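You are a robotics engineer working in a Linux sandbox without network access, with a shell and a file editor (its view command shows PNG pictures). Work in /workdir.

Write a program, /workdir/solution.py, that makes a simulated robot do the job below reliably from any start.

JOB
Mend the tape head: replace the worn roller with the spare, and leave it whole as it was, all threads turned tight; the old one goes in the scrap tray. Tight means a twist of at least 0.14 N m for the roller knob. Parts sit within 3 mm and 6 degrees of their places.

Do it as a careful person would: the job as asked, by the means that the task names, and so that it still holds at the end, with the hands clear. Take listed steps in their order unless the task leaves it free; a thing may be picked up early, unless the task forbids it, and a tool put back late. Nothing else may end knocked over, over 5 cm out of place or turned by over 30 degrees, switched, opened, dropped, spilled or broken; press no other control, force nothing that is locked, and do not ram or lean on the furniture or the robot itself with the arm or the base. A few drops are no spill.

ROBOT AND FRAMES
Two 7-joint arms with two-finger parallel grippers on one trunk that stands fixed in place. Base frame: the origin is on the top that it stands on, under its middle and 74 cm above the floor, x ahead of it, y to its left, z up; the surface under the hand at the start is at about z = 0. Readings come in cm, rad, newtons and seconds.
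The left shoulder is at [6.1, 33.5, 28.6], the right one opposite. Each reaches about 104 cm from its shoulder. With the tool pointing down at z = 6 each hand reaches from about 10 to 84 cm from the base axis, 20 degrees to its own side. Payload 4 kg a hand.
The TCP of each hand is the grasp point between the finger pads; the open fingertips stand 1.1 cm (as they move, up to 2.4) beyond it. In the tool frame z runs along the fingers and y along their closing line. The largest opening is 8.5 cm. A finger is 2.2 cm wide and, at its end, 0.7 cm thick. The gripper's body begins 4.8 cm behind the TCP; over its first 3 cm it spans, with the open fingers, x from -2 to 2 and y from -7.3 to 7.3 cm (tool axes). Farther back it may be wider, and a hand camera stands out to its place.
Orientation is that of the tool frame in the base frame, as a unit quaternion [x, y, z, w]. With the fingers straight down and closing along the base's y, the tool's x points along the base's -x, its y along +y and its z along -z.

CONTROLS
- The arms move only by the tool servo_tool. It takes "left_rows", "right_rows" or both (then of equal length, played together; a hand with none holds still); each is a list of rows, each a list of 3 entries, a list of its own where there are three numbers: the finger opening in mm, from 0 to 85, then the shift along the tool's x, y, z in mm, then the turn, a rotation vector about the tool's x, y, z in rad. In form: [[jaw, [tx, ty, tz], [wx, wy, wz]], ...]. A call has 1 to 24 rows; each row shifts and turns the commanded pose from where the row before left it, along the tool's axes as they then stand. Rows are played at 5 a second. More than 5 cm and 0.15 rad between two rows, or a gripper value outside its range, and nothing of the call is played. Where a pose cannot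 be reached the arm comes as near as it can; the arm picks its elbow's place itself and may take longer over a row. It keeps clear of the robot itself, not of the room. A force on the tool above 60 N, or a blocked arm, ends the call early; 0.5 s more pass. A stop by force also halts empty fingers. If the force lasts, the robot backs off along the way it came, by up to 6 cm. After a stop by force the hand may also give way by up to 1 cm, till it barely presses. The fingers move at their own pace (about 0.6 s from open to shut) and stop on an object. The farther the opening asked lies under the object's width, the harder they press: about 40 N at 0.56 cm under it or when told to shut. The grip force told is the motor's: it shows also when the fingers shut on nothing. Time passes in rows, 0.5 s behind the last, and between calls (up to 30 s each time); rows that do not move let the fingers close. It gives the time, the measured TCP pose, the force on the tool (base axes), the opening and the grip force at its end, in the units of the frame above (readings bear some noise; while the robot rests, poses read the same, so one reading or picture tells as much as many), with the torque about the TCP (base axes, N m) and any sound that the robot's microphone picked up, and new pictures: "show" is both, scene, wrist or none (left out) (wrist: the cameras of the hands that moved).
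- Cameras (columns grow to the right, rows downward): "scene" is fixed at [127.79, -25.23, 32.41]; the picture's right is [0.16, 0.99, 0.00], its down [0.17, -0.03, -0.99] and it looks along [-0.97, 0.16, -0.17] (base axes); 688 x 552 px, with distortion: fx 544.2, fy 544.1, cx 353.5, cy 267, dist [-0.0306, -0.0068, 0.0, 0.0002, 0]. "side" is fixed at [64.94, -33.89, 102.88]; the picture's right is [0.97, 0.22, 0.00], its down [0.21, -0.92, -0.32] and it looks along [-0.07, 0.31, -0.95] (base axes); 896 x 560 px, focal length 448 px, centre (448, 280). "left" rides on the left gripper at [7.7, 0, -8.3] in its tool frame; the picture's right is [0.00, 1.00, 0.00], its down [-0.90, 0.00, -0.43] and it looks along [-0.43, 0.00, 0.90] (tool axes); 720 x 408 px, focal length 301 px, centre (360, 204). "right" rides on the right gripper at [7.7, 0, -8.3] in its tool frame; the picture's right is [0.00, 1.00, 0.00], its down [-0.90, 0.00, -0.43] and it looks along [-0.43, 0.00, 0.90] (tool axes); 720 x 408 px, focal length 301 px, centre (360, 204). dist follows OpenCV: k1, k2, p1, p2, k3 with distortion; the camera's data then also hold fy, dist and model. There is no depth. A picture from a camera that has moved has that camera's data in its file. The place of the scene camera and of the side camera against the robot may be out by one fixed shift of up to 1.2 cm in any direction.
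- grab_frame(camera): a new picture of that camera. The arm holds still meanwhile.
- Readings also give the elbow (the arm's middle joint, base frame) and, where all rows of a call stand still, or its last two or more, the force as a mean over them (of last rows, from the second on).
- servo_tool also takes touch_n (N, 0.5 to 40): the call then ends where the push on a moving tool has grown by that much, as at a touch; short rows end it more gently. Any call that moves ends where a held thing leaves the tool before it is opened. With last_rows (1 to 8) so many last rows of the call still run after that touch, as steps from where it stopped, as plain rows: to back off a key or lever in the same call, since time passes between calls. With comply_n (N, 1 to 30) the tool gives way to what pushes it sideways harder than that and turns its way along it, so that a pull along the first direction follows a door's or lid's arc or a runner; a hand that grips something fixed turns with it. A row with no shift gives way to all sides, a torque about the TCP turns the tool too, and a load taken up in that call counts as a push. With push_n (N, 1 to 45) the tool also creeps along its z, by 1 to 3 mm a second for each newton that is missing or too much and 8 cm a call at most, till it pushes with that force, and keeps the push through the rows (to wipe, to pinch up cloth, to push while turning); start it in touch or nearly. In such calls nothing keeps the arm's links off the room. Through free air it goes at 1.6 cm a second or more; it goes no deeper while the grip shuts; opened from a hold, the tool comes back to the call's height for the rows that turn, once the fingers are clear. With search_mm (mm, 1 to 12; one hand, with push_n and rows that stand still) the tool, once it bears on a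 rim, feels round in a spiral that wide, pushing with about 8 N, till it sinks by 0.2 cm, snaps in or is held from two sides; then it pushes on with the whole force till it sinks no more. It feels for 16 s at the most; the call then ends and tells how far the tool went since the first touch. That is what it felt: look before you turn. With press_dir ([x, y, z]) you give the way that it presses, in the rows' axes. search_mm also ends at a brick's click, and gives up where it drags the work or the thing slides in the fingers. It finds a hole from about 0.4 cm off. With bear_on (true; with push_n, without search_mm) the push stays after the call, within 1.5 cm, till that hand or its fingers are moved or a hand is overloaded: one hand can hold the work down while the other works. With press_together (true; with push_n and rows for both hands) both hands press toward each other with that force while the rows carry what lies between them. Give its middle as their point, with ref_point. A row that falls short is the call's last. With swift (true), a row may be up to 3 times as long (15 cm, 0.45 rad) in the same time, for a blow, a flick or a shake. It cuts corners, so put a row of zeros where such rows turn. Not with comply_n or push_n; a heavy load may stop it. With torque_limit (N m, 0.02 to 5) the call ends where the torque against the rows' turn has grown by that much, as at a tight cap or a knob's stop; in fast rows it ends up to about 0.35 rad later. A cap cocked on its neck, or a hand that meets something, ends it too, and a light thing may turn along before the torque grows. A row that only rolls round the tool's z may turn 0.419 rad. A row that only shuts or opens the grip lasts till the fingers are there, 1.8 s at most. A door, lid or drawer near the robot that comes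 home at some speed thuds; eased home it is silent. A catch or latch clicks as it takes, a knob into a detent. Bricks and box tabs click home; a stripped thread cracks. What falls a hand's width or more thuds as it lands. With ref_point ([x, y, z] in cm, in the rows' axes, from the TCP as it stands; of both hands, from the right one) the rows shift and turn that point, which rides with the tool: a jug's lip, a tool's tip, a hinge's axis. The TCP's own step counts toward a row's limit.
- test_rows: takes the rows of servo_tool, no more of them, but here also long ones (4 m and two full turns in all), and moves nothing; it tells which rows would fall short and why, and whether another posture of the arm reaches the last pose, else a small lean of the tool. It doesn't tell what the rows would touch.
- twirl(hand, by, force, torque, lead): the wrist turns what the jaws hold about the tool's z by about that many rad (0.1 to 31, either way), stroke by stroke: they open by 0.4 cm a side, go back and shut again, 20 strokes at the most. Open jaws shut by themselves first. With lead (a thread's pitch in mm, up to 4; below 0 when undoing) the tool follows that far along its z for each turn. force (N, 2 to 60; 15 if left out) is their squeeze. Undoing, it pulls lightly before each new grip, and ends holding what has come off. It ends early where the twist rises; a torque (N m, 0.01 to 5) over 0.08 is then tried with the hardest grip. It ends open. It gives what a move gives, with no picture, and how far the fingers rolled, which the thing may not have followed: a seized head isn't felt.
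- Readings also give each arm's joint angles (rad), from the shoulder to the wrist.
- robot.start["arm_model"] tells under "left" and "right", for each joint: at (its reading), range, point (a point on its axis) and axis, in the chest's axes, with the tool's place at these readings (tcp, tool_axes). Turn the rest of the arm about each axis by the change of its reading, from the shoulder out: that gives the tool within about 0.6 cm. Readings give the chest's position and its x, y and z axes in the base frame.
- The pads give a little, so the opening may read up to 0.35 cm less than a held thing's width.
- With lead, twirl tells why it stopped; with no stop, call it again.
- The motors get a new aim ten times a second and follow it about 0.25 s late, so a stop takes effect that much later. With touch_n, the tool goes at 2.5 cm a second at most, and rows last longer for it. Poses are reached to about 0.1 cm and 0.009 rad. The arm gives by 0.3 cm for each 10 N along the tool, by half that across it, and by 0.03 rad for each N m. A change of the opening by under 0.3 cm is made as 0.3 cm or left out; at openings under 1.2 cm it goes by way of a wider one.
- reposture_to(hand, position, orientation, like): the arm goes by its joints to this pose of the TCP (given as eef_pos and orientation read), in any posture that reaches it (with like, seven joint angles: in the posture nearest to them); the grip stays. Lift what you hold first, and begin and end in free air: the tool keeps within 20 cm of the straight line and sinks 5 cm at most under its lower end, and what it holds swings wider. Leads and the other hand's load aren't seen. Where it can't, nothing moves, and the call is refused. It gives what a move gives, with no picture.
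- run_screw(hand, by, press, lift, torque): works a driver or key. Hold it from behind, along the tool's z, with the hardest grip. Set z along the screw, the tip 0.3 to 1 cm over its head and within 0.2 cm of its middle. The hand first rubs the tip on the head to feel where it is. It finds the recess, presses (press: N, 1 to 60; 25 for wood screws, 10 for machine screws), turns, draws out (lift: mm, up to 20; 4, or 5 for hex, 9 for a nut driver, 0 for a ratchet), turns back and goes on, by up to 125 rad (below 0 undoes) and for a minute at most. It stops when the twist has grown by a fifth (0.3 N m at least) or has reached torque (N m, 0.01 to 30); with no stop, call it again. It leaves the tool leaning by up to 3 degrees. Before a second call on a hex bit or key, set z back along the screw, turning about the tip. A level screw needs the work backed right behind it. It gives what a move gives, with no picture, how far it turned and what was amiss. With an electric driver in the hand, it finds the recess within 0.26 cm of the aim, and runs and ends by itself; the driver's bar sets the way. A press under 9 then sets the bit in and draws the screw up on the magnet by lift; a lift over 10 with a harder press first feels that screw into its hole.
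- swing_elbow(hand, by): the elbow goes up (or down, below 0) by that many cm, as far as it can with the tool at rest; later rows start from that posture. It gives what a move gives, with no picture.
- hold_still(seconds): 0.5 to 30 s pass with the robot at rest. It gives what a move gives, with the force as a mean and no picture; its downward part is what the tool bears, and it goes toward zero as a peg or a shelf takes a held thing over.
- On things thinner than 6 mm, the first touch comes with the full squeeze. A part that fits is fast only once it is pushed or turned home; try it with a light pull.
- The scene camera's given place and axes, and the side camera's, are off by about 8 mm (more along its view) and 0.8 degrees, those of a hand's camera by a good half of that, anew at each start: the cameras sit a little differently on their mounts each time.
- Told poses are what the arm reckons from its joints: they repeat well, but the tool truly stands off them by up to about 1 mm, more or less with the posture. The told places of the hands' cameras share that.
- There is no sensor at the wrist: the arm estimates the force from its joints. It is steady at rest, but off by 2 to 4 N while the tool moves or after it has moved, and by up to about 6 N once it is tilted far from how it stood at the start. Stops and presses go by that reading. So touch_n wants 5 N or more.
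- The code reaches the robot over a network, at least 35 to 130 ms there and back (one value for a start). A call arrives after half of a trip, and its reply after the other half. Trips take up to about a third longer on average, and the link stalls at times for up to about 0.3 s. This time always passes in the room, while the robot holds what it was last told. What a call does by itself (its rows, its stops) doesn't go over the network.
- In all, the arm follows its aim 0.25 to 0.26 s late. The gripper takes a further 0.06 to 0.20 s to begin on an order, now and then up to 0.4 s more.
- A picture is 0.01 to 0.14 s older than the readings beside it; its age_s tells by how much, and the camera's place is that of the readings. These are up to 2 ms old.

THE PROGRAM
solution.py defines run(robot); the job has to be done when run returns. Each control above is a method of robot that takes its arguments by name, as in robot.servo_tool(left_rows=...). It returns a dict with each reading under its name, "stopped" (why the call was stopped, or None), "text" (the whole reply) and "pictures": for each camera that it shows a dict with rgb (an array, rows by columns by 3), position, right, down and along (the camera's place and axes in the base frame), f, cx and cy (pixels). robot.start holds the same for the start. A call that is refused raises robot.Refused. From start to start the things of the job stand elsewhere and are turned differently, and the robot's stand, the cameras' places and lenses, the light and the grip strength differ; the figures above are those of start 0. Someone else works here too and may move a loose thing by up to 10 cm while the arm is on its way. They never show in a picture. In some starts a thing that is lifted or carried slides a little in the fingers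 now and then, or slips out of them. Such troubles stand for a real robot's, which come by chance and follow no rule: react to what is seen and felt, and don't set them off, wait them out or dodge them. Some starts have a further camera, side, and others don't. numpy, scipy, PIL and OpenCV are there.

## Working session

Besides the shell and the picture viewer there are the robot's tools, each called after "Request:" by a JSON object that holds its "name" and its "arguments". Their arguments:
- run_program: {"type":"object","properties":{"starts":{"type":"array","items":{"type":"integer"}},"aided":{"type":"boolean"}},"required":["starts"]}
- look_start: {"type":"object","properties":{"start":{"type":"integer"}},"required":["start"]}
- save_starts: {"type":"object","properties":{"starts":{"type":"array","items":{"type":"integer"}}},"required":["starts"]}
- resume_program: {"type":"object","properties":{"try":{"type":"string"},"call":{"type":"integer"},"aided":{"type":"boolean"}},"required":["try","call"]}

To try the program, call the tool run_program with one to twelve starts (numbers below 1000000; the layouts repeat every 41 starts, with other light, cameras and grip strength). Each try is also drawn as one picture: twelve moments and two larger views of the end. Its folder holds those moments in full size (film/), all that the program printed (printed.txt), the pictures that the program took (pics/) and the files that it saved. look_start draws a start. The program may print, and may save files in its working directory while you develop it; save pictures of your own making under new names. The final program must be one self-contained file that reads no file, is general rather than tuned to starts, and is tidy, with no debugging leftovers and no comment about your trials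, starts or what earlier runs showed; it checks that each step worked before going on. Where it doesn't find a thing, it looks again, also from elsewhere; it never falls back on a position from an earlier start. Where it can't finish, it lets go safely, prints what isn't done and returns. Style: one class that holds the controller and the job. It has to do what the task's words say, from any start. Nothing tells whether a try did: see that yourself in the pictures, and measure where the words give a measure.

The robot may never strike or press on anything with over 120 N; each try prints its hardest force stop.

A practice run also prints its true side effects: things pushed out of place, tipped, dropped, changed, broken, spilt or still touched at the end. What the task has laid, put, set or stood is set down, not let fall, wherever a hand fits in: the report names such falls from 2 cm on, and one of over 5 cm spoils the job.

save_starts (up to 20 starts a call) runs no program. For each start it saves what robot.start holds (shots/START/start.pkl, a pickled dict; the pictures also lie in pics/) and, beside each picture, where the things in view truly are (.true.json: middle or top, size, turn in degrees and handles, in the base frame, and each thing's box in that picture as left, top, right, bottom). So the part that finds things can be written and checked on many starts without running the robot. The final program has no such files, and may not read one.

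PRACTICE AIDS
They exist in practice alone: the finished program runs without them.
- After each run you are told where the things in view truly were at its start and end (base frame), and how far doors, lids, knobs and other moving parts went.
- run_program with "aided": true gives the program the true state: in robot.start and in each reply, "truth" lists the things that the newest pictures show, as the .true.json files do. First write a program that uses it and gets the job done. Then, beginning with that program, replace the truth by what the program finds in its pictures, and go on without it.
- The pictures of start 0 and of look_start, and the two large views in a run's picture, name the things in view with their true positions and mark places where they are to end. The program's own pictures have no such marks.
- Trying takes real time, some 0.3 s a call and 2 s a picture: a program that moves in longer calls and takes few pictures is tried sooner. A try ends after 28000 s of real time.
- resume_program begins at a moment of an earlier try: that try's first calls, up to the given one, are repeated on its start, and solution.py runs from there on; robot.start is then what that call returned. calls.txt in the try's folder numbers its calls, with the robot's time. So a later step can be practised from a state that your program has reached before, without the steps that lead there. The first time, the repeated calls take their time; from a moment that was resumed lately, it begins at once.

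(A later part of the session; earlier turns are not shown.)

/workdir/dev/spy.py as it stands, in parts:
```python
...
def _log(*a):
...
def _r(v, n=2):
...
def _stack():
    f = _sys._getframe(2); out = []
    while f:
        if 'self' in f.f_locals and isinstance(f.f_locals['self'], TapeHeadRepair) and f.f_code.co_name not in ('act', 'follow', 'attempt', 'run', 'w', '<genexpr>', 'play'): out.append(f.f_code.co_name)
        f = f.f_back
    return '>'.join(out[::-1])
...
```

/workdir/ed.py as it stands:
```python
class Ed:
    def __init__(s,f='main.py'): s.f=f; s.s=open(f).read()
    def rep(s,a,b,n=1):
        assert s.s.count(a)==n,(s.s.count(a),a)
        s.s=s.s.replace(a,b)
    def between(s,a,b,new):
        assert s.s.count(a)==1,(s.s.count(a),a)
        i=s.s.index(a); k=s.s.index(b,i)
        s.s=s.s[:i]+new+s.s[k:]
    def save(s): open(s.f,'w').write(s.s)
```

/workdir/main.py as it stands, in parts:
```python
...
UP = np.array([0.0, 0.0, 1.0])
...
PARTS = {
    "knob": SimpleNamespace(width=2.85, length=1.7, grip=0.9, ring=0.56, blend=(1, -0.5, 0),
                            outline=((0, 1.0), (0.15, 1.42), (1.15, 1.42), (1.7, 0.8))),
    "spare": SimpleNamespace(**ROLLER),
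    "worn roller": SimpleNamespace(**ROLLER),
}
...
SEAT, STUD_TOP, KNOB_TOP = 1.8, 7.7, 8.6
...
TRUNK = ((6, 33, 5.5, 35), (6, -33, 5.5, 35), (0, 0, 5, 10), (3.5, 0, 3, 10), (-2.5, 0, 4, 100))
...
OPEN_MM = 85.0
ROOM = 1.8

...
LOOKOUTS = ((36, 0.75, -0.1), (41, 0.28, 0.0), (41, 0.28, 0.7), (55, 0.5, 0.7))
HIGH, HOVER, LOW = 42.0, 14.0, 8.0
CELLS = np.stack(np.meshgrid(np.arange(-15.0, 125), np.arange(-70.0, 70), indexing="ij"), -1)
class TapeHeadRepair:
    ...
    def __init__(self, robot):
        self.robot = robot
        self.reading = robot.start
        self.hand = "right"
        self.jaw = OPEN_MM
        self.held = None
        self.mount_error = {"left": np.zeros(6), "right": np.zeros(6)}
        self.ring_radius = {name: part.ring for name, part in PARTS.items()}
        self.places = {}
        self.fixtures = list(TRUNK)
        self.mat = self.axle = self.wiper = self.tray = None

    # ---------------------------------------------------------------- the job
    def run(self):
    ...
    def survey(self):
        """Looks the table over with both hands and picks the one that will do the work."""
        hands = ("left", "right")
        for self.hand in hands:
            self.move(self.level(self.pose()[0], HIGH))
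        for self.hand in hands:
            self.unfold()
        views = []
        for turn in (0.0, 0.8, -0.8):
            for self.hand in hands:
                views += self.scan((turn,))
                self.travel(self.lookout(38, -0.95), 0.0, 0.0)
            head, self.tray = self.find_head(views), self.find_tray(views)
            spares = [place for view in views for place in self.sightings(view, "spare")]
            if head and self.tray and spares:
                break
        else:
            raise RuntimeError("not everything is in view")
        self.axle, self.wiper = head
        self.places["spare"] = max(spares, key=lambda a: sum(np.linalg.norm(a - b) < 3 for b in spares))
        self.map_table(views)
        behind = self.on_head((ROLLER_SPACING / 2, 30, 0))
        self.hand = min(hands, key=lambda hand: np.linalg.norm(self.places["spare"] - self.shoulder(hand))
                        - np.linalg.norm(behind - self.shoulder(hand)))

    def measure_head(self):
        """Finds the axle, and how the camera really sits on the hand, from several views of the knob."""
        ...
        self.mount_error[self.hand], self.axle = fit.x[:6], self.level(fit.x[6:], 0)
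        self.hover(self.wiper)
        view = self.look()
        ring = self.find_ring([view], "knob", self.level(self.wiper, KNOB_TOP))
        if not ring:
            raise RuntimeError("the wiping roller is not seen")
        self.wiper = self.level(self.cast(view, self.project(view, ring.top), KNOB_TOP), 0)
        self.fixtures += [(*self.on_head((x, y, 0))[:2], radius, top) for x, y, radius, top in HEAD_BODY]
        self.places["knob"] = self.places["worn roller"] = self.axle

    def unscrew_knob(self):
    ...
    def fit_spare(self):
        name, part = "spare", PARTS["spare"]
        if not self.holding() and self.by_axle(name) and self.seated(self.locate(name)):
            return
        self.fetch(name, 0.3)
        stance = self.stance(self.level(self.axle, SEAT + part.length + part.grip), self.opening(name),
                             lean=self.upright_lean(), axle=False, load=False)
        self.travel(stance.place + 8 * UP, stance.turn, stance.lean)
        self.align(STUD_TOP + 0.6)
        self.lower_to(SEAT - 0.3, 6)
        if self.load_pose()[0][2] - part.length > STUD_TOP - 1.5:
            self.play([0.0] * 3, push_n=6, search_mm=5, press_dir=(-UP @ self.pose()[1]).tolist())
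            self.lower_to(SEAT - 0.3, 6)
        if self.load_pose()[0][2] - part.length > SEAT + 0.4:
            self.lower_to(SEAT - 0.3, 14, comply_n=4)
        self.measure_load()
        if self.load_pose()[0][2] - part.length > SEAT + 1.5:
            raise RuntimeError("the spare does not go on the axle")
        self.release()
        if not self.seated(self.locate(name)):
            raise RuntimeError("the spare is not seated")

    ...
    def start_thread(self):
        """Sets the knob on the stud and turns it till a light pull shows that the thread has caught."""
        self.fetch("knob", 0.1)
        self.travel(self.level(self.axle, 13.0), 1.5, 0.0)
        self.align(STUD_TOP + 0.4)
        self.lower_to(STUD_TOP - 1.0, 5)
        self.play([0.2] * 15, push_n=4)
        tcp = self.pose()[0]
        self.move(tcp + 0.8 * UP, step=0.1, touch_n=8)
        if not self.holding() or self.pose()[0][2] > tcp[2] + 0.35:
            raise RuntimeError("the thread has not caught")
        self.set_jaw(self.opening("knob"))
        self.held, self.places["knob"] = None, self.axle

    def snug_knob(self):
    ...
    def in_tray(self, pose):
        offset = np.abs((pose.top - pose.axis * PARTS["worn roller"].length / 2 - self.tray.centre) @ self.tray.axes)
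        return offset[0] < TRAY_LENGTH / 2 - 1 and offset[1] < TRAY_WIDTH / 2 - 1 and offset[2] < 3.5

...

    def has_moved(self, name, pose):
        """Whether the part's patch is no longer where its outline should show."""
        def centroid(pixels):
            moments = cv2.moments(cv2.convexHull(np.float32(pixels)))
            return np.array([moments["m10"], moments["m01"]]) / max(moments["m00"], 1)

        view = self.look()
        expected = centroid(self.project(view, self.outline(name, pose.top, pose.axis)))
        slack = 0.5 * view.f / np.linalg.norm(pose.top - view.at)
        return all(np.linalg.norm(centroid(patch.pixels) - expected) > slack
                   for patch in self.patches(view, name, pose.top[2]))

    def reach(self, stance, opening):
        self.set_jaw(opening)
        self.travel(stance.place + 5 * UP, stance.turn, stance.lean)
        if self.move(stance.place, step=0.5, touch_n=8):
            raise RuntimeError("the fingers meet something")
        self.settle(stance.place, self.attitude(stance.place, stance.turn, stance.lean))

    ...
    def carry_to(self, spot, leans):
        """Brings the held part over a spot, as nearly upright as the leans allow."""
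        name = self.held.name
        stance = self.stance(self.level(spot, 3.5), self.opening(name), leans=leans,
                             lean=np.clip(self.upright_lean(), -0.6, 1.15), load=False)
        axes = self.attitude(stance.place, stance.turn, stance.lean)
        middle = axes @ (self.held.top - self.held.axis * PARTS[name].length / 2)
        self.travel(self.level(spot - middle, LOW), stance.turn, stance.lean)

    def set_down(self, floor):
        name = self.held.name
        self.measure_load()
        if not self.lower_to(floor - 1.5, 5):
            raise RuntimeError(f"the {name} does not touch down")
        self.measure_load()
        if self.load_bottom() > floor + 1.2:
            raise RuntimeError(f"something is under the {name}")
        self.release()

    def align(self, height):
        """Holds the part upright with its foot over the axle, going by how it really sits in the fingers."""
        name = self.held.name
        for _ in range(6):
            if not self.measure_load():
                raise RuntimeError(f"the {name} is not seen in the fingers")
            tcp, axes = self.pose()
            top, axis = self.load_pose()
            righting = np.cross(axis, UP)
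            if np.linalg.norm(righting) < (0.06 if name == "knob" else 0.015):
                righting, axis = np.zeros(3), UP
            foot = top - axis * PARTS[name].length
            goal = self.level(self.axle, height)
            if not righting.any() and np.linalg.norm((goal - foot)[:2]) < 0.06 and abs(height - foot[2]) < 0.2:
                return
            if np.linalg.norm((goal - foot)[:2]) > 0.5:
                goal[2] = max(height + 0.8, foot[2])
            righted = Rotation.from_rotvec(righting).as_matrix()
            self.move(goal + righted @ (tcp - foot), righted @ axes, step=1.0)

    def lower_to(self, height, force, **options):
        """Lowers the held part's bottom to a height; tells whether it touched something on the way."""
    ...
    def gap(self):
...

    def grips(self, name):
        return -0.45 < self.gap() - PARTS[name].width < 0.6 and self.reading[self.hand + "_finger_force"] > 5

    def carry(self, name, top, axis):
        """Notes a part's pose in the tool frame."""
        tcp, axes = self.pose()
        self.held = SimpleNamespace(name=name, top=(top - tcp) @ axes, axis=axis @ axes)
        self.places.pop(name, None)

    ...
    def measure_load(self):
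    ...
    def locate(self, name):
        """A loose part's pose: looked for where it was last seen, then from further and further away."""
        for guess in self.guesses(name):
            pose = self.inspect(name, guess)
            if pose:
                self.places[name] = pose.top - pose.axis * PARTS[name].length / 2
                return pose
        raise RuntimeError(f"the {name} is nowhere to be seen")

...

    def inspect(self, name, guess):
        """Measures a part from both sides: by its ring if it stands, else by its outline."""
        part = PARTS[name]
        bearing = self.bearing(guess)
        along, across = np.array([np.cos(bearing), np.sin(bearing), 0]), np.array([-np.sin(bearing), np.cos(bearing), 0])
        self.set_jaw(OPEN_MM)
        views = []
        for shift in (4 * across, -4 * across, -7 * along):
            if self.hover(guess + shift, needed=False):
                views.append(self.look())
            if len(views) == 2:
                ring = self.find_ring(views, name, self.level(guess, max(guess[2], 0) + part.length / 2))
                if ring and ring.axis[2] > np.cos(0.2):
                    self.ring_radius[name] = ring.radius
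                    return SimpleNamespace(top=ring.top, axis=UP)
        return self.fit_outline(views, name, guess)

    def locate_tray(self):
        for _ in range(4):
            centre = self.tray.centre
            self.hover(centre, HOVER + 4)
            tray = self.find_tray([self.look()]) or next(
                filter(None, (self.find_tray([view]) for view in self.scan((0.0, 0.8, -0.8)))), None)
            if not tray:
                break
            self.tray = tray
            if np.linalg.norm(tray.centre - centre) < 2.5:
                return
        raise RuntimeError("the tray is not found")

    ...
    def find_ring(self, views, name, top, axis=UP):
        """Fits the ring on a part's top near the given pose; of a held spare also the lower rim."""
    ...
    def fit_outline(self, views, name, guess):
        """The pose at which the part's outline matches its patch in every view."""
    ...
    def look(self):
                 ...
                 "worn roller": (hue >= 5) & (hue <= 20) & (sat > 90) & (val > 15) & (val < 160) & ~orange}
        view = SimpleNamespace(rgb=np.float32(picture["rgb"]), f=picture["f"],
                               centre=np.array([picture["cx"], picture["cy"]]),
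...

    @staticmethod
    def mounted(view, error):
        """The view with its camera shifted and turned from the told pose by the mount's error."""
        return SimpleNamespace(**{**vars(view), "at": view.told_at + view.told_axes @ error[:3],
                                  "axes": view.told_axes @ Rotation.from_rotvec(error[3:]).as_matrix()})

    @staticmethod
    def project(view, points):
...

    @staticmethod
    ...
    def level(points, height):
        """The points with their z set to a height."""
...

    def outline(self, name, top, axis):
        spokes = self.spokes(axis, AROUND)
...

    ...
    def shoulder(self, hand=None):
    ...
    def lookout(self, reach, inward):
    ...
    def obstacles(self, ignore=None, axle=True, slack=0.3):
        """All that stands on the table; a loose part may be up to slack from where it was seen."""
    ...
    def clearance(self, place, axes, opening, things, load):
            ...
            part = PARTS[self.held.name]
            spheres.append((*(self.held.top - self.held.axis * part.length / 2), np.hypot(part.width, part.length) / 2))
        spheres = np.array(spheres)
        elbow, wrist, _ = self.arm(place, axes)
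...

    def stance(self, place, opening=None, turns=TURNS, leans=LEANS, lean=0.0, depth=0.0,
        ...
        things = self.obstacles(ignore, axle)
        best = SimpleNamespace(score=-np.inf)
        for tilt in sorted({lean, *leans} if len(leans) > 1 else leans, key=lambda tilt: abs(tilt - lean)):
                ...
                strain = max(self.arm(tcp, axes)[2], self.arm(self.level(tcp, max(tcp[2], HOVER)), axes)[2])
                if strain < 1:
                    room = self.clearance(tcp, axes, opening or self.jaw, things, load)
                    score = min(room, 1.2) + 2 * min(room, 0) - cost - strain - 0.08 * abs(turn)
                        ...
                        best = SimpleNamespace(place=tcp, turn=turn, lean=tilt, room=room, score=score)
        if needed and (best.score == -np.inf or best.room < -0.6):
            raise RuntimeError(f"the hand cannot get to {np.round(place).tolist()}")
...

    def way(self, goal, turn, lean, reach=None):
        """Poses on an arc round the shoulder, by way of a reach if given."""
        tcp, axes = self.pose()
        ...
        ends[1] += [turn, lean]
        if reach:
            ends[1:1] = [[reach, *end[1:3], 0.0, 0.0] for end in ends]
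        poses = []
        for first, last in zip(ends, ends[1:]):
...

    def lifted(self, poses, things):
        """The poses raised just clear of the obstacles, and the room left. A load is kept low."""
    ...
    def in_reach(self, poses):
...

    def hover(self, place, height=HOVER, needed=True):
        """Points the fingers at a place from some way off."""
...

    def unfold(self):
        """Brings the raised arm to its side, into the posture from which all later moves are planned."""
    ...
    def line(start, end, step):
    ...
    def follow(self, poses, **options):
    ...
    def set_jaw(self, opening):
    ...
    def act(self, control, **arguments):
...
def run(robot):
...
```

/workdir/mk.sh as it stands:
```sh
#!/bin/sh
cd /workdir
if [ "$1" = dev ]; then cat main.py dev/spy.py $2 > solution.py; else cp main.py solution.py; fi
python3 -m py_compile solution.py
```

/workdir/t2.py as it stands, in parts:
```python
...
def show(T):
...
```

```bash
cd /workdir && python3 lg.py 016_start14 141 165 spare | cut -c1-140; python3 lg.py 016_start13 168 178 roll | cut -c1-140;  python3 lg.py 016_start12 137 146 spare | cut -c1-140; python3 pm.py v/a.png 2 s=0.9 runs/016_start33/v192.pkl runs/016_start14/v138.pkl
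```

```text
141 back_off hold_ secon=1.0 t398 p[51.89,-8.83,14.95] F[2.2,-1.0,18.9] Tz-0.02 g3.89/20.4
  stance {place: [51.55,-9.08,5.3],turn: 0.0,lean: 0.21,room: 1.75,score: 1.2}
143 fit_spare>travel r4 t400 p[51.77,-9.01,13.7] F[3.2,0.7,26.3] Tz-0.1 g3.89/31.6
144 measure_load>look (spare,[52.0,-8.9,10.3],0,-107.0)
  find_ring {top: [52.03,-8.99,12.8],axis: [0.01,0.01,1.0],radius: 0.87}
145 align>move r1 t401 p[51.58,-9.11,13.71] F[7.5,1.7,16.1] Tz-0.09 g3.84/32.4
146 measure_load>look (spare,[51.8,-9.0,10.3],3,-107.0)
  find_ring {top: [51.68,-9.14,12.73],axis: [-0.05,-0.02,1.0],radius: 0.87}
147 align>move r1 t402 p[50.84,-9.3,12.96] F[3.4,0.8,1.9] Tz-0.11 g3.84/31.5
## fit_spare: the arm falls short
148 back_off hold_ secon=1.0 t404 p[50.84,-9.3,12.96] F[3.2,0.4,2.4] Tz-0.11 g3.84/31.3
149 back_off>move r3 touch=15 t405 p[50.67,-9.41,13.88] F[-0.5,0.2,-0.4] Tz-0.06 g3.84/31.2
  stance {place: [51.55,-9.08,5.3],turn: 0.0,lean: 0.19,room: 1.74,score: 1.2}
151 fit_spare>travel r6 t407 p[51.7,-8.98,13.83] F[-2.4,-2.1,10.4] Tz0.0 g3.84/31.9
152 measure_load>look (spare,[52.0,-8.8,10.5],10,-107.0)
  find_ring {top: [51.66,-9.07,12.91],axis: [-0.15,-0.08,0.99],radius: 0.87}
153 align>move r2 t408 p[51.62,-9.01,14.47] F[0.2,-2.5,-3.1] Tz-0.11 g3.84/31.4
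154 measure_load>look (spare,[51.4,-9.1,11.1],0,-107.0)
  find_ring {top: [51.4,-9.17,13.53],axis: [0.01,-0.0,1.0],radius: 0.87}
155 align>move r1 t409 p[51.79,-8.92,14.27] F[-1.6,-1.5,-1.4] Tz-0.08 g3.84/31.9
156 measure_load>look (spare,[51.6,-9.0,10.9],0,-107.0)
  find_ring {top: [51.59,-9.07,13.33],axis: [0.0,-0.0,1.0],radius: 0.87}
157 lower_to>move r24 touch=6 t412 p[51.83,-8.86,12.79] F[1.6,-1.3,1.5] Tz0.0 g3.84/31.8 STOP 10 the force on the tool changed by as mu
158 fit_spare r3 push_=6 searc=5 t423 p[51.66,-8.88,7.7] F[1.3,-1.0,0.2] Tz-0.13 g3.84/31.5 STOP 3 it sank and bears again, or is held fro t
159 lower_to>move r2 touch=6 t424 p[51.68,-8.88,7.7] F[0.4,-1.5,4.4] Tz-0.13 g3.84/31.7
160 measure_load>look (spare,[51.5,-8.9,4.3],0,-107.0)
  find_ring {top: [51.56,-9.02,6.82],axis: [0.01,0.0,1.0],radius: 0.86}
161 release>set_jaw r2 t426 p[51.67,-8.88,7.69] F[1.6,-1.0,0.2] Tz-0.12 g4.39/0.0
162 release>set_jaw r2 t428 p[51.67,-8.89,7.69] F[1.6,-1.1,0.2] Tz-0.12 g5.59/0.2
163 release>move r5 t429 p[51.65,-8.9,13.48] F[1.7,-1.3,-1.0] Tz-0.15 g5.59/0.0
164 inspect>set_jaw r2 t431 p[51.66,-8.89,13.47] F[1.7,-1.3,-0.9] Tz-0.14 g8.47/0.0
  stance {place: [49.68,-5.49,14.0],turn: 0.0,lean: 0.0,room: 3.3,score: 1.2}
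168 back_off hold_ secon=1.0 t436 p[61.04,16.05,5.67] F[-0.5,0.5,-0.5] Tz-0.26 g2.88/37.4
169 back_off>set_jaw r2 t437 p[61.04,16.05,5.66] F[-0.5,0.5,-0.3] Tz-0.26 g4.48/0.0
170 back_off>move r17 touch=15 t441 p[61.06,16.04,14.01] F[0.1,-0.1,-0.9] Tz-0.2 g4.48/0.1
171 inspect>set_jaw r2 t443 p[61.07,16.03,14.02] F[0.0,-0.1,-0.8] Tz-0.2 g8.48/0.1
  stance {place: [62.22,19.86,14.0],turn: 0.0,lean: 0.0,room: 7.52,score: 1.2}
173 hover>travel r4 t444 p[62.2,19.9,13.97] F[-0.1,0.6,0.1] Tz-0.13 g8.48/0.1
174 inspect>look (roller,[61.2,19.0,0.9],0,-176.0)
  stance {place: [59.86,12.22,14.0],turn: 0.0,lean: 0.0,room: 5.53,score: 1.2}
176 hover>travel r5 t446 p[59.84,12.17,13.99] F[0.1,0.7,-0.3] Tz-0.02 g8.48/0.0
177 inspect>look (roller,[61.2,19.0,0.9],0,-176.0)
  find_ring {top: [61.16,19.14,1.76],axis: [0.02,-0.0,1.0],radius: 0.56}
  stance {place: [61.16,19.14,2.66],turn: 0.0,lean: 0.0,room: 1.56,score: 1.2}
178 pick>set_jaw r2 t448 p[59.85,12.21,13.97] F[0.1,0.8,-0.3] Tz-0.02 g4.48/0.1
137 back_off hold_ secon=1.0 t394 p[96.34,-4.36,6.36] F[2.6,-0.4,1.6] Tz0.35 g3.88/24.6
138 back_off>set_jaw r2 t395 p[96.34,-4.36,6.34] F[2.7,-0.6,0.6] Tz0.38 g5.28/0.0
139 back_off>move r16 touch=15 t399 p[96.34,-4.45,14.02] F[2.3,0.9,0.2] Tz0.19 g5.28/0.0
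140 inspect>set_jaw r2 t400 p[96.35,-4.43,13.94] F[2.8,1.3,0.5] Tz0.14 g8.53/0.0
  stance {place: [87.89,-3.19,11.18],turn: 0.0,lean: 0.7,room: 6.42,score: 0.1}
142 hover>travel r6 t402 p[87.85,-3.13,11.17] F[2.2,-0.6,0.7] Tz0.25 g8.53/0.0
143 inspect>look (spare,[96.7,-4.2,2.5],0,-26.0)
  stance {place: [90.11,-10.19,11.18],turn: 0.0,lean: 0.7,room: 6.42,score: 0.1}
145 hover>travel r5 t405 p[90.12,-10.24,11.24] F[2.2,-0.4,1.2] Tz0.19 g8.53/0.0
146 inspect>look (spare,[96.7,-4.2,2.5],0,-26.0)
  find_ring {top: [96.49,-4.21,4.95],axis: [0.0,0.01,1.0],radius: 0.87}
  stance {place: [96.49,-4.21,3.45],turn: 0.0,lean: 1.0,room: 2.58,score: -0.2}
```

View /workdir/v/a.png

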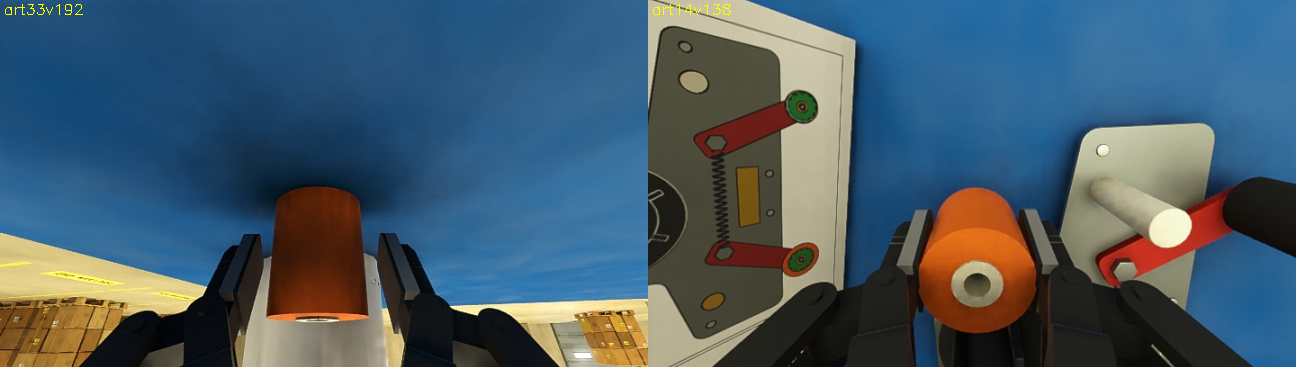

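```bash
cd /workdir && for s in 0 5 13 12 7 20 33 14 3 24; do echo -n "$s: "; grep -c "in_reach" runs/016_start$s/log.txt; done; grep -h "in_reach" runs/016_start{0,5,13,12,7,20,14,3,24}/log.txt | sed 's/.*>\([a-z_]*>travel\)>in_reach/\1/' | cut -c1-170 | head; grep -h "in_reach" runs/016_start33/log.txt | sed 's/.*>\([a-z_]*>travel\)>in_reach/\1/' | cut -c1-170 | sort | uniq -c | sort -rn | head -5; grep -c "find_ring None" runs/016*/log.txt | tr '\n' ' '
```

```text
0: 0
5: 0
13: 0
12: 0
7: 0
20: 0
33: 2
14: 0
3: 0
24: 0
      1 hover>travel right hand would fall short: row 6, 7, 8, 9, 10, 11 (row 6: the arm would meet the other arm; short by 2.5 cm and 0.035 rad; another posture of the ar
      1 hover>travel right hand would fall short: row 12, 13, 14, 15 (row 12: the arm would meet the robot's body; short by 8.1 cm and 0.07 rad; another posture of the arm
runs/016_start0/log.txt:1 runs/016_start12/log.txt:1 runs/016_start13/log.txt:1 runs/016_start14/log.txt:1 runs/016_start19/log.txt:0 runs/016_start20/log.txt:1 runs/016_start24/log.txt:1 runs/016_start3/log.txt:1 runs/016_start33/log.txt:0 runs/016_start36/log.txt:0 runs/016_start5/log.txt:2 runs/016_start7/log.txt:1 
```

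```bash
cd /workdir && python3 - <<'E'
from ed import *
e=Ed()
e.between("    def grips(self","    def carry(",'''    def grips(self, name):
        """Whether something of the part's width keeps the fingers from closing."""
        return max(PARTS[name].width - 0.45, self.jaw / 10 + 0.3) < self.gap() < PARTS[name].width + 0.6

''')
e.between("    def has_moved(self","    def reach(",'''    def has_moved(self, name, pose):
        """Whether the part's patch is no longer where its outline should show."""
        def centroid(pixels):
            moments = cv2.moments(cv2.convexHull(np.float32(pixels)))
            return np.array([moments["m10"], moments["m01"]]) / max(moments["m00"], 1)

        view = self.look()
        expected = centroid(self.project(view, self.outline(name, pose.top, pose.axis)))
        slack = 0.5 * view.f / np.linalg.norm(pose.top - view.at)
        outlines, _ = cv2.findContours(view.masks[name], cv2.RETR_EXTERNAL, cv2.CHAIN_APPROX_SIMPLE)
        return all(np.linalg.norm(centroid(outline) - expected) > slack for outline in outlines)

''')
e.rep('''        self.places["knob"] = self.places["worn roller"] = self.axle
''','''        self.places["knob"] = self.level(self.axle, KNOB_TOP - PARTS["knob"].length / 2)
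        self.places["worn roller"] = self.axle
''')
e.rep('''        self.held, self.places["knob"] = None, self.axle
''','''        self.held, self.places["knob"] = None, self.level(self.axle, KNOB_TOP - PARTS["knob"].length / 2)
''')
e.between("    def inspect(self","    def locate_tray(",'''    def inspect(self, name, guess):
        """Measures a part from several sides: by its ring if it stands, else by its outline."""
        bearing = self.bearing(guess)
        self.set_jaw(OPEN_MM)
        views, pose = [], None
        for along, across in ((0, 4), (0, -4), (-7, 0), (7, 0), (0, -9), (0, 9)):
            if len(views) < 3 and self.hover(guess + Rotation.from_rotvec(bearing * UP).apply((along, across, 0))):
                views.append(self.look())
                if len(views) == 2 and (pose := self.standing(views, name, guess)):
                    return pose
        pose = self.fit_outline(views, name, guess)
        return pose and (self.standing(views, name, self.middle(name, pose)) or pose)

    def standing(self, views, name, middle):
        """The part's pose if it stands upright about there."""
        ring = self.find_ring(views, name, middle + PARTS[name].length / 2 * UP)
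        if ring and ring.axis[2] > np.cos(0.2):
            self.ring_radius[name] = ring.radius
            return SimpleNamespace(top=ring.top, axis=UP)
        return None

''')
e.rep('''                self.places[name] = pose.top - pose.axis * PARTS[name].length / 2
''','''                self.places[name] = self.middle(name, pose)
''')
e.rep('''        offset = np.abs((pose.top - pose.axis * PARTS["worn roller"].length / 2 - self.tray.centre) @ self.tray.axes)''',
'''        offset = np.abs((self.middle("worn roller", pose) - self.tray.centre) @ self.tray.axes)''')
e.rep("middle = axes @ (self.held.top - self.held.axis * PARTS[name].length / 2)","middle = axes @ self.middle(name, self.held)")
e.rep('''    def outline(self, name''','''    @staticmethod
    def middle(name, pose):
        return pose.top - pose.axis * PARTS[name].length / 2

    def outline(self, name''')
e.rep('''            spheres.append((*(self.held.top - self.held.axis * part.length / 2), np.hypot(part.width, part.length) / 2))
''','''            middle, radius = self.middle(self.held.name, self.held), np.hypot(part.width, part.length) / 2
            spheres += [(*(middle - sag * axes[2]), radius) for sag in (0, SLIDE)]
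''')
e.rep("ROOM = 1.8","ROOM, SLIDE = 1.8, 1.4")
e.rep("self.travel(stance.place + 8 * UP, stance.turn, stance.lean)\n        self.align","self.travel(stance.place + 10 * UP, stance.turn, stance.lean)\n        self.align")
e.rep("righted @ axes, step=1.0)","righted @ axes, step=0.5, touch_n=8)")
e.rep('''        name = self.held.name
        for _ in range(6):
            if not self.measure_load():''','''        name = self.held.name
        for _ in range(8):
            if not self.measure_load():''')
e.rep("if not self.lower_to(floor - 1.5, 5):","if not self.lower_to(floor - 1.5, 6):")
e.between("    def hover(self","    def unfold(",'''    def hover(self, place, height=HOVER):
        """Points the fingers at a place from some way off, if there is room for that."""
        stance = self.stance(self.level(place, 2.0), depth=height - 2.0, needed=False)
        if stance.room < 0.5:
            return False
        self.travel(stance.place, stance.turn, stance.lean)
        return True

    def travel(self, goal, turn, lean):
        """Goes by the shortest way that is clear and that the arm can follow."""
        things = self.obstacles(slack=10.0)
        ways = []
        for via in (None, *(self.lookout(*detour) for detour in DETOURS)):
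            poses, room = self.lifted(self.way(goal, turn, lean, via), things)
            poses = self.line(self.pose(), poses[0], 2.0) + poses[1:] + self.line(poses[-1], (goal, poses[-1][1]), 2.0)
            if self.in_reach(poses):
                ways.append((room - 0.02 * len(poses), poses))
                if room > ROOM - 0.3:
                    break
        if not ways:
            self.dead_ends.append(poses[-1])
            raise RuntimeError("the arm cannot follow any way there")
        self.follow(max(ways, key=lambda way: way[0])[1])

''')
e.rep("best = SimpleNamespace(score=-np.inf)","best = SimpleNamespace(score=-np.inf, room=-np.inf)")
e.rep("if needed and (best.score == -np.inf or best.room < -0.6):","if needed and best.room < -0.6:")
e.rep("                if strain < 1:\n","                if strain < 1 and not any(np.linalg.norm(tcp - end) < 7 and np.trace(axes.T @ turned) > 2.8\n                                          for end, turned in self.dead_ends):\n")
e.rep("        self.fixtures = list(TRUNK)\n","        self.fixtures = list(TRUNK)\n        self.dead_ends = []\n")
e.rep("HIGH, HOVER, LOW =","DETOURS = ((42, 0.7), (42, 0.0), (60, 0.4))\nHIGH, HOVER, LOW =")
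e.rep('''    def way(self, goal, turn, lean, reach=None):
        """Poses on an arc round the shoulder, by way of a reach if given."""''','''    def way(self, goal, turn, lean, via=None):
        """Poses on an arc round the shoulder, by way of a place if one is given."""''')
e.rep('''        if reach:
            ends[1:1] = [[reach, *end[1:3], 0.0, 0.0] for end in ends]
''','''        if via is not None:
            ends.insert(1, [np.linalg.norm((via - shoulder)[:2]), self.bearing(via), max(tcp[2], goal[2]), 0.0, 0.0])
''')
e.rep('''                        - np.linalg.norm(behind - self.shoulder(hand)))
''','''                        - np.linalg.norm(behind - self.shoulder(hand)))
        self.fixtures += [(*self.shoulder(hand)[:2], 7.5, 75) for hand in hands if hand != self.hand]
''')
e.save()
E
cat > dev/drop.py <<'E'
# practice harness: opens the fingers at random moments of a carry
def dev_run(j):
    rng = np.random.default_rng(int(abs(j.reading['left_eef_pos'][0]*1000 + j.reading['right_eef_pos'][1]*77777)) + SEED)
    plan = dict(PLAN); follow = j.follow
    def sab(poses, **o):
        st = _stack(); step = st.split('>')[0]
        if j.held and not o and plan.get(step, 0) > 0 and st.endswith('travel') and len(poses) > 3:
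            plan[step] -= 1
            k = int(rng.integers(1, len(poses)+1)); follow(poses[:k])
            _log('## DROP', j.held.name, _r(j.pose()[0]), k, len(poses))
            jaw = j.jaw; j.act('servo_tool', **{j.hand+'_rows': [[jaw+16, (rng.normal(0, 4, 3)*(1,1,0)).tolist(), rng.normal(0, .04, 3).tolist()]]*3}); j.jaw = 0; j.set_jaw(jaw)
            raise RuntimeError('dropped')
        return follow(poses, **o)
    j.follow = sab
    j.run()
SEED = 1
PLAN = {'park_knob': 1, 'scrap_worn_roller': 1, 'fit_spare': 1, 'fit_knob': 1}
E
sed -i "s/'<genexpr>', 'play')/'<genexpr>', 'play', 'sab')/" dev/spy.py
./mk.sh dev dev/drop.py; grep -n "hover(" main.py
```

```text
157:        self.hover(self.wiper)
544:            if len(views) < 3 and self.hover(guess + Rotation.from_rotvec(bearing * UP).apply((along, across, 0))):
562:            self.hover(centre, HOVER + 4)
954:    def hover(self, place, height=HOVER):
```

Request:
{"name": "run_program", "arguments": {"starts": [19,33,36,1,2,9,16,22], "aided": true}}

```text
start 19: the program crashed; ended at 810 s after 544 calls; force stops 0; side effects: head worn was dropped, not set down; picture: runs/017_start19/film.png
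truly, at the start (base frame, cm): spare middle [7.7, -11.0, 2.5], turned -47.0 degrees; wiping roller middle [21.0, -8.5, 4.3], turned -90.0 degrees; roller knob middle [21.0, 8.5, 7.8], turned -90.0 degrees; roller knob middle [21.0, -8.5, 7.8], turned -90.0 degrees; worn roller middle [21.0, 8.5, 4.3], turned -90.0 degrees; scrap tray top [22.7, 26.4, 0.4], turned -92.0 degrees; tape head leaflet middle [50.6, -6.0, 13.3], turned -105.0 degrees; scrap tray middle [22.7, 26.4, 1.5], turned -92.0 degrees
truly, at the end (base frame, cm): spare middle [7.7, -11.0, 2.5], turned -46.0 degrees; wiping roller middle [21.0, -8.5, 4.3], turned -90.0 degrees; roller knob middle [8.5, 8.0, 0.9], turned 175.0 degrees; roller knob middle [21.0, -8.5, 7.8], turned -90.0 degrees; worn roller middle [10.0, -5.6, 2.0], turned -111.0 degrees; scrap tray top [22.7, 26.4, 0.4], turned -92.0 degrees; tape head leaflet middle [50.6, -6.0, 13.3], turned -105.0 degrees
park_knob: dropped
scrap_worn_roller: dropped
scrap_worn_roller: the hand cannot get to [10.0, -6.0, 1.0]
scrap_worn_roller: the hand cannot get to [10.0, -6.0, 1.0]
scrap_worn_roller: the hand cannot get to [10.0, -6.0, 1.0]
scrap_worn_roller: the hand cannot get to [10.0, -6.0, 1.0]
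scrap_worn_roller: the hand cannot get to [10.0, -6.0, 1.0]
scrap_worn_roller: the hand cannot get to [10.0, -6.0, 1.0]
scrap_worn_roller: the hand cannot get to [10.0, -6.0, 1.0]
scrap_worn_roller: the hand cannot get to [10.0, -6.0, 1.0]
scrap_worn_roller: the hand cannot get to [10.0, -6.0, 1.0]
scrap_worn_roller: the hand cannot get to [10.0, -6.0, 1.0]
scrap_worn_roller: the hand cannot get to [10.0, -6.0, 1.0]
Not done: put the worn roller in the tray; fit the spare; screw the knob tight.
Traceback (most recent call last):
  File "solution.py", line 1100, in run
    _pk.dump({k: v for k, v in vars(s.job).items() if k not in ('robot', 'reading')}, open('state.pk', 'wb'))
    ~~~~~~~~^^^^^^^^^^^^^^^^^^^^^^^^^^^^^^^^^^^^^^^^^^^^^^^^^^^^^^^^^^^^^^^^^^^^^^^^^^^^^^^^^^^^^^^^^^^^^^^^^
AttributeError: Can't get local object 'dev_run.<locals>.sab'

start 33: the program crashed; ended at 652 s after 420 calls; force stops 0; side effects: head worn was dropped, not set down; picture: runs/017_start33/film.png
truly, at the start (base frame, cm): spare middle [9.1, -22.3, 2.5], turned -91.0 degrees; wiping roller middle [21.0, -8.5, 4.3], turned -90.0 degrees; roller knob middle [21.0, 8.5, 7.8], turned -90.0 degrees; roller knob middle [21.0, -8.5, 7.8], turned -90.0 degrees; worn roller middle [21.0, 8.5, 4.3], turned -90.0 degrees; scrap tray top [27.5, 31.5, 0.4], turned -104.0 degrees; tape head leaflet middle [56.2, 11.1, 13.3], turned -106.0 degrees; scrap tray middle [27.5, 31.5, 1.5], turned -104.0 degrees
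truly, at the end (base frame, cm): spare middle [9.1, -22.3, 2.5], turned -91.0 degrees; wiping roller middle [21.0, -8.5, 4.3], turned -90.0 degrees; roller knob middle [16.5, 17.9, 0.9], turned -90.0 degrees; roller knob middle [21.0, -8.5, 7.8], turned -90.0 degrees; worn roller middle [21.1, 20.8, 2.0], turned 34.0 degrees; scrap tray top [27.5, 31.5, 0.4], turned -104.0 degrees
park_knob: dropped
scrap_worn_roller: dropped
scrap_worn_roller: the hand cannot get to [21.0, 21.0, 1.0]
scrap_worn_roller: the hand cannot get to [21.0, 21.0, 1.0]
scrap_worn_roller: the hand cannot get to [21.0, 21.0, 1.0]
scrap_worn_roller: the hand cannot get to [21.0, 21.0, 1.0]
scrap_worn_roller: the hand cannot get to [21.0, 21.0, 1.0]
scrap_worn_roller: the hand cannot get to [21.0, 21.0, 1.0]
scrap_worn_roller: the hand cannot get to [21.0, 21.0, 1.0]
scrap_worn_roller: the hand cannot get to [21.0, 21.0, 1.0]
scrap_worn_roller: the hand cannot get to [21.0, 21.0, 1.0]
scrap_worn_roller: the hand cannot get to [21.0, 21.0, 1.0]
scrap_worn_roller: the hand cannot get to [21.0, 21.0, 1.0]
Not done: put the worn roller in the tray; fit the spare; screw the knob tight.
Traceback (most recent call last):
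  File "solution.py", line 1100, in run
    _pk.dump({k: v for k, v in vars(s.job).items() if k not in ('robot', 'reading')}, open('state.pk', 'wb'))
    ~~~~~~~~^^^^^^^^^^^^^^^^^^^^^^^^^^^^^^^^^^^^^^^^^^^^^^^^^^^^^^^^^^^^^^^^^^^^^^^^^^^^^^^^^^^^^^^^^^^^^^^^^
AttributeError: Can't get local object 'dev_run.<locals>.sab'

start 36: the program crashed; ended at 913 s after 447 calls; force stops 0; side effects: none; picture: runs/017_start36/film.png
truly, at the start (base frame, cm): spare middle [9.7, -15.8, 2.5], turned -144.0 degrees; wiping roller middle [21.0, -8.5, 4.3], turned -90.0 degrees; roller knob middle [21.0, 8.5, 7.8], turned -90.0 degrees; roller knob middle [21.0, -8.5, 7.8], turned -90.0 degrees; worn roller middle [21.0, 8.5, 4.3], turned -90.0 degrees; scrap tray top [20.5, 27.6, 0.4], turned -86.0 degrees; tape head leaflet middle [53.9, 13.0, 13.3], turned -106.0 degrees; scrap tray middle [20.5, 27.6, 1.5], turned -86.0 degrees
truly, at the end (base frame, cm): spare middle [21.0, 8.5, 4.3], turned -160.0 degrees; wiping roller middle [21.0, -8.5, 4.3], turned -90.0 degrees; roller knob middle [21.0, 8.5, 7.8], turned -55.0 degrees; roller knob middle [21.0, -8.5, 7.8], turned -90.0 degrees; worn roller middle [20.4, 27.2, 2.9], turned -148.0 degrees; scrap tray top [20.5, 27.6, 0.4], turned -86.0 degrees
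park_knob: dropped
scrap_worn_roller: dropped
fit_spare: stopped in row 5 (right hand): the held thing left the tool; the commanded pose
fit_knob: dropped
The knob held a twist of 0.41 N m.
The tape head is mended.
Traceback (most recent call last):
  File "solution.py", line 1100, in run
    _pk.dump({k: v for k, v in vars(s.job).items() if k not in ('robot', 'reading')}, open('state.pk', 'wb'))
    ~~~~~~~~^^^^^^^^^^^^^^^^^^^^^^^^^^^^^^^^^^^^^^^^^^^^^^^^^^^^^^^^^^^^^^^^^^^^^^^^^^^^^^^^^^^^^^^^^^^^^^^^^
AttributeError: Can't get local object 'dev_run.<locals>.sab'

start 1: the program crashed; ended at 738 s after 336 calls; force stops 0; side effects: head roller is still touched; picture: runs/017_start1/film.png
truly, at the start (base frame, cm): spare middle [65.7, -19.8, 2.5], turned -148.0 degrees; wiping roller middle [63.5, -9.0, 4.3], turned 0.0 degrees; roller knob middle [46.5, -9.0, 7.8], turned 0.0 degrees; roller knob middle [63.5, -9.0, 7.8], turned 0.0 degrees; worn roller middle [46.5, -9.0, 4.3], turned 0.0 degrees; scrap tray top [25.5, 0.7, 0.4], turned 29.0 degrees; tape head leaflet middle [60.4, 19.3, 13.3], turned -3.0 degrees; scrap tray middle [25.5, 0.7, 1.5], turned 29.0 degrees
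truly, at the end (base frame, cm): spare middle [6.7, 6.2, 2.9], turned -28.0 degrees; wiping roller middle [63.5, -9.0, 4.3], turned 0.0 degrees; roller knob middle [59.4, -11.7, 0.9], turned -151.0 degrees; roller knob middle [63.5, -9.0, 7.8], turned 0.0 degrees; worn roller middle [25.0, 0.0, 2.9], turned 41.0 degrees; scrap tray top [25.5, 0.7, 0.4], turned 29.0 degrees; scrap tray middle [25.5, 0.7, 1.5], turned 29.0 degrees
park_knob: dropped
scrap_worn_roller: row 1 steps farther than a row can; nothing moved
fit_spare: dropped
fit_spare: the spare does not touch down
fit_spare: the spare does not touch down
fit_spare: the spare does not touch down
fit_spare: the spare does not touch down
fit_spare: the spare does not touch down
fit_spare: the spare does not touch down
fit_spare: the spare does not touch down
fit_spare: the spare does not touch down
fit_spare: the spare does not touch down
fit_spare: the spare does not touch down
fit_spare: the spare does not touch down
Not done: fit the spare; screw the knob tight.
withdraw: the spare does not touch down
withdraw: the spare does not touch down
withdraw: the spare does not touch down
withdraw: the spare does not touch down
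withdraw: the spare does not touch down
withdraw: the spare does not touch down
withdraw: the spare does not touch down
withdraw: the spare does not touch down
withdraw: the spare does not touch down
withdraw: the spare does not touch down
withdraw: the spare does not touch down
withdraw: the spare does not touch down
Traceback (most recent call last):
  File "solution.py", line 1100, in run
    _pk.dump({k: v for k, v in vars(s.job).items() if k not in ('robot', 'reading')}, open('state.pk', 'wb'))
    ~~~~~~~~^^^^^^^^^^^^^^^^^^^^^^^^^^^^^^^^^^^^^^^^^^^^^^^^^^^^^^^^^^^^^^^^^^^^^^^^^^^^^^^^^^^^^^^^^^^^^^^^^
AttributeError: Can't get local object 'dev_run.<locals>.sab'

start 2: the program crashed; ended at 784 s after 362 calls; force stops 0; side effects: none; picture: runs/017_start2/film.png
truly, at the start (base frame, cm): spare middle [73.3, -12.4, 2.5], turned -69.0 degrees; wiping roller middle [63.5, -14.0, 4.3], turned 0.0 degrees; roller knob middle [46.5, -14.0, 7.8], turned 0.0 degrees; roller knob middle [63.5, -14.0, 7.8], turned 0.0 degrees; worn roller middle [46.5, -14.0, 4.3], turned 0.0 degrees; scrap tray top [22.2, -14.7, 0.4], turned -21.0 degrees; tape head leaflet middle [63.8, 21.8, 13.3], turned 6.0 degrees; scrap tray middle [22.2, -14.7, 1.5], turned -21.0 degrees
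truly, at the end (base frame, cm): spare middle [46.5, -14.0, 4.3], turned 152.0 degrees; wiping roller middle [63.5, -14.0, 4.3], turned 0.0 degrees; roller knob middle [46.5, -14.0, 7.8], turned 119.0 degrees; roller knob middle [63.5, -14.0, 7.8], turned 0.0 degrees; worn roller middle [22.2, -14.8, 2.9], turned -18.0 degrees; scrap tray top [22.2, -14.7, 0.4], turned -21.0 degrees
park_knob: dropped
scrap_worn_roller: dropped
fit_spare: dropped
fit_knob: dropped
The knob held a twist of 0.36 N m.
The tape head is mended.
Traceback (most recent call last):
  File "solution.py", line 1100, in run
    _pk.dump({k: v for k, v in vars(s.job).items() if k not in ('robot', 'reading')}, open('state.pk', 'wb'))
    ~~~~~~~~^^^^^^^^^^^^^^^^^^^^^^^^^^^^^^^^^^^^^^^^^^^^^^^^^^^^^^^^^^^^^^^^^^^^^^^^^^^^^^^^^^^^^^^^^^^^^^^^^
AttributeError: Can't get local object 'dev_run.<locals>.sab'

start 9: the program crashed; ended at 660 s after 414 calls; force stops 0; side effects: none; picture: runs/017_start9/film.png
truly, at the start (base frame, cm): spare middle [23.9, 1.2, 2.5], turned -19.0 degrees; wiping roller middle [41.5, 9.0, 4.3], turned -180.0 degrees; roller knob middle [58.5, 9.0, 7.8], turned 180.0 degrees; roller knob middle [41.5, 9.0, 7.8], turned 180.0 degrees; worn roller middle [58.5, 9.0, 4.3], turned 180.0 degrees; scrap tray top [72.9, 3.2, 0.4], turned -148.0 degrees; tape head leaflet middle [63.0, -22.9, 13.3], turned -178.0 degrees
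truly, at the end (base frame, cm): spare middle [58.5, 9.0, 4.3], turned 19.0 degrees; wiping roller middle [41.5, 9.0, 4.3], turned -180.0 degrees; roller knob middle [63.0, 18.0, 0.9], turned -177.0 degrees; roller knob middle [41.5, 9.0, 7.8], turned 180.0 degrees; worn roller middle [73.5, 2.7, 2.9], turned -180.0 degrees; scrap tray top [72.9, 3.2, 0.4], turned -148.0 degrees
park_knob: dropped
scrap_worn_roller: dropped
fit_spare: dropped
fit_knob: dropped
fit_knob: the knob is not seen in the fingers
fit_knob: the knob is not seen in the fingers
fit_knob: the knob is not seen in the fingers
fit_knob: the knob is not seen in the fingers
fit_knob: the knob is not seen in the fingers
fit_knob: the knob is not seen in the fingers
fit_knob: the knob is not seen in the fingers
fit_knob: the knob is not seen in the fingers
fit_knob: the knob is not seen in the fingers
fit_knob: the knob is not seen in the fingers
fit_knob: the knob is not seen in the fingers
Not done: screw the knob tight.
Traceback (most recent call last):
  File "solution.py", line 1100, in run
    _pk.dump({k: v for k, v in vars(s.job).items() if k not in ('robot', 'reading')}, open('state.pk', 'wb'))
    ~~~~~~~~^^^^^^^^^^^^^^^^^^^^^^^^^^^^^^^^^^^^^^^^^^^^^^^^^^^^^^^^^^^^^^^^^^^^^^^^^^^^^^^^^^^^^^^^^^^^^^^^^
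AttributeError: Can't get local object 'dev_run.<locals>.sab'

start 16: the program crashed; ended at 406 s after 209 calls; force stops 0; side effects: none; picture: runs/017_start16/film.png
truly, at the start (base frame, cm): spare middle [85.0, -1.7, 2.5], turned 40.0 degrees; wiping roller middle [68.5, -9.0, 4.3], turned 0.0 degrees; roller knob middle [51.5, -9.0, 7.8], turned 0.0 degrees; roller knob middle [68.5, -9.0, 7.8], turned 0.0 degrees; worn roller middle [51.5, -9.0, 4.3], turned 0.0 degrees; scrap tray top [37.4, -7.8, 0.4], turned -17.0 degrees; tape head leaflet middle [51.2, 18.8, 13.3], turned 12.0 degrees; scrap tray middle [37.4, -7.8, 1.5], turned -17.0 degrees
truly, at the end (base frame, cm): spare middle [85.0, -1.7, 2.5], turned 40.0 degrees; wiping roller middle [68.5, -9.0, 4.3], turned 0.0 degrees; roller knob middle [51.5, -9.0, 8.4], turned 65.0 degrees; roller knob middle [68.5, -9.0, 7.8], turned 0.0 degrees; worn roller middle [51.5, -9.0, 4.3], turned 0.0 degrees; scrap tray top [37.4, -7.8, 0.4], turned -17.0 degrees; scrap tray middle [37.4, -7.8, 1.5], turned -17.0 degrees; tape head leaflet middle [51.2, 18.8, 13.3], turned 12.0 degrees
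park_knob: dropped
park_knob: the arm cannot follow any way there
park_knob: the arm cannot follow any way there
park_knob: the arm cannot follow any way there
park_knob: the arm cannot follow any way there
park_knob: the arm cannot follow any way there
park_knob: the arm cannot follow any way there
park_knob: the arm cannot follow any way there
park_knob: the arm cannot follow any way there
park_knob: the arm cannot follow any way there
park_knob: the arm cannot follow any way there
park_knob: the arm cannot follow any way there
Not done: set the knob aside; put the worn roller in the tray; fit the spare; screw the kn
withdraw: the arm cannot follow any way there
withdraw: the arm cannot follow any way there
withdraw: the arm cannot follow any way there
withdraw: the arm cannot follow any way there
withdraw: the arm cannot follow any way there
withdraw: the arm cannot follow any way there
withdraw: the arm cannot follow any way there
withdraw: the arm cannot follow any way there
withdraw: the arm cannot follow any way there
withdraw: the arm cannot follow any way there
withdraw: the arm cannot follow any way there
withdraw: the arm cannot follow any way there
Traceback (most recent call last):
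  File "solution.py", line 1100, in run
    _pk.dump({k: v for k, v in vars(s.job).items() if k not in ('robot', 'reading')}, open('state.pk', 'wb'))
    ~~~~~~~~^^^^^^^^^^^^^^^^^^^^^^^^^^^^^^^^^^^^^^^^^^^^^^^^^^^^^^^^^^^^^^^^^^^^^^^^^^^^^^^^^^^^^^^^^^^^^^^^^
AttributeError: Can't get local object 'dev_run.<locals>.sab'

start 22: the program crashed; ended at 753 s after 334 calls; force stops 0; side effects: none; picture: runs/017_start22/film.png
truly, at the start (base frame, cm): spare middle [63.6, -14.3, 2.5], turned -116.0 degrees; wiping roller middle [73.5, -9.0, 4.3], turned 0.0 degrees; roller knob middle [56.5, -9.0, 7.8], turned 0.0 degrees; roller knob middle [73.5, -9.0, 7.8], turned 0.0 degrees; worn roller middle [56.5, -9.0, 4.3], turned 0.0 degrees; scrap tray top [34.6, -11.6, 0.4], turned 39.0 degrees; tape head leaflet middle [56.7, 23.9, 13.3], turned -17.0 degrees; scrap tray middle [34.6, -11.6, 1.5], turned 39.0 degrees
truly, at the end (base frame, cm): spare middle [56.6, -9.0, 4.3], turned 138.0 degrees; wiping roller middle [73.5, -9.0, 4.3], turned 0.0 degrees; roller knob middle [56.5, -9.0, 7.8], turned -27.0 degrees; roller knob middle [73.5, -9.0, 7.8], turned 0.0 degrees; worn roller middle [35.4, -12.3, 2.4], turned -105.0 degrees; scrap tray top [34.3, -11.5, 0.4], turned 39.0 degrees
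park_knob: dropped
scrap_worn_roller: dropped
fit_spare: dropped
fit_knob: dropped
The knob held a twist of 0.36 N m.
The tape head is mended.
Traceback (most recent call last):
  File "solution.py", line 1100, in run
    _pk.dump({k: v for k, v in vars(s.job).items() if k not in ('robot', 'reading')}, open('state.pk', 'wb'))
    ~~~~~~~~^^^^^^^^^^^^^^^^^^^^^^^^^^^^^^^^^^^^^^^^^^^^^^^^^^^^^^^^^^^^^^^^^^^^^^^^^^^^^^^^^^^^^^^^^^^^^^^^^
AttributeError: Can't get local object 'dev_run.<locals>.sab'
```

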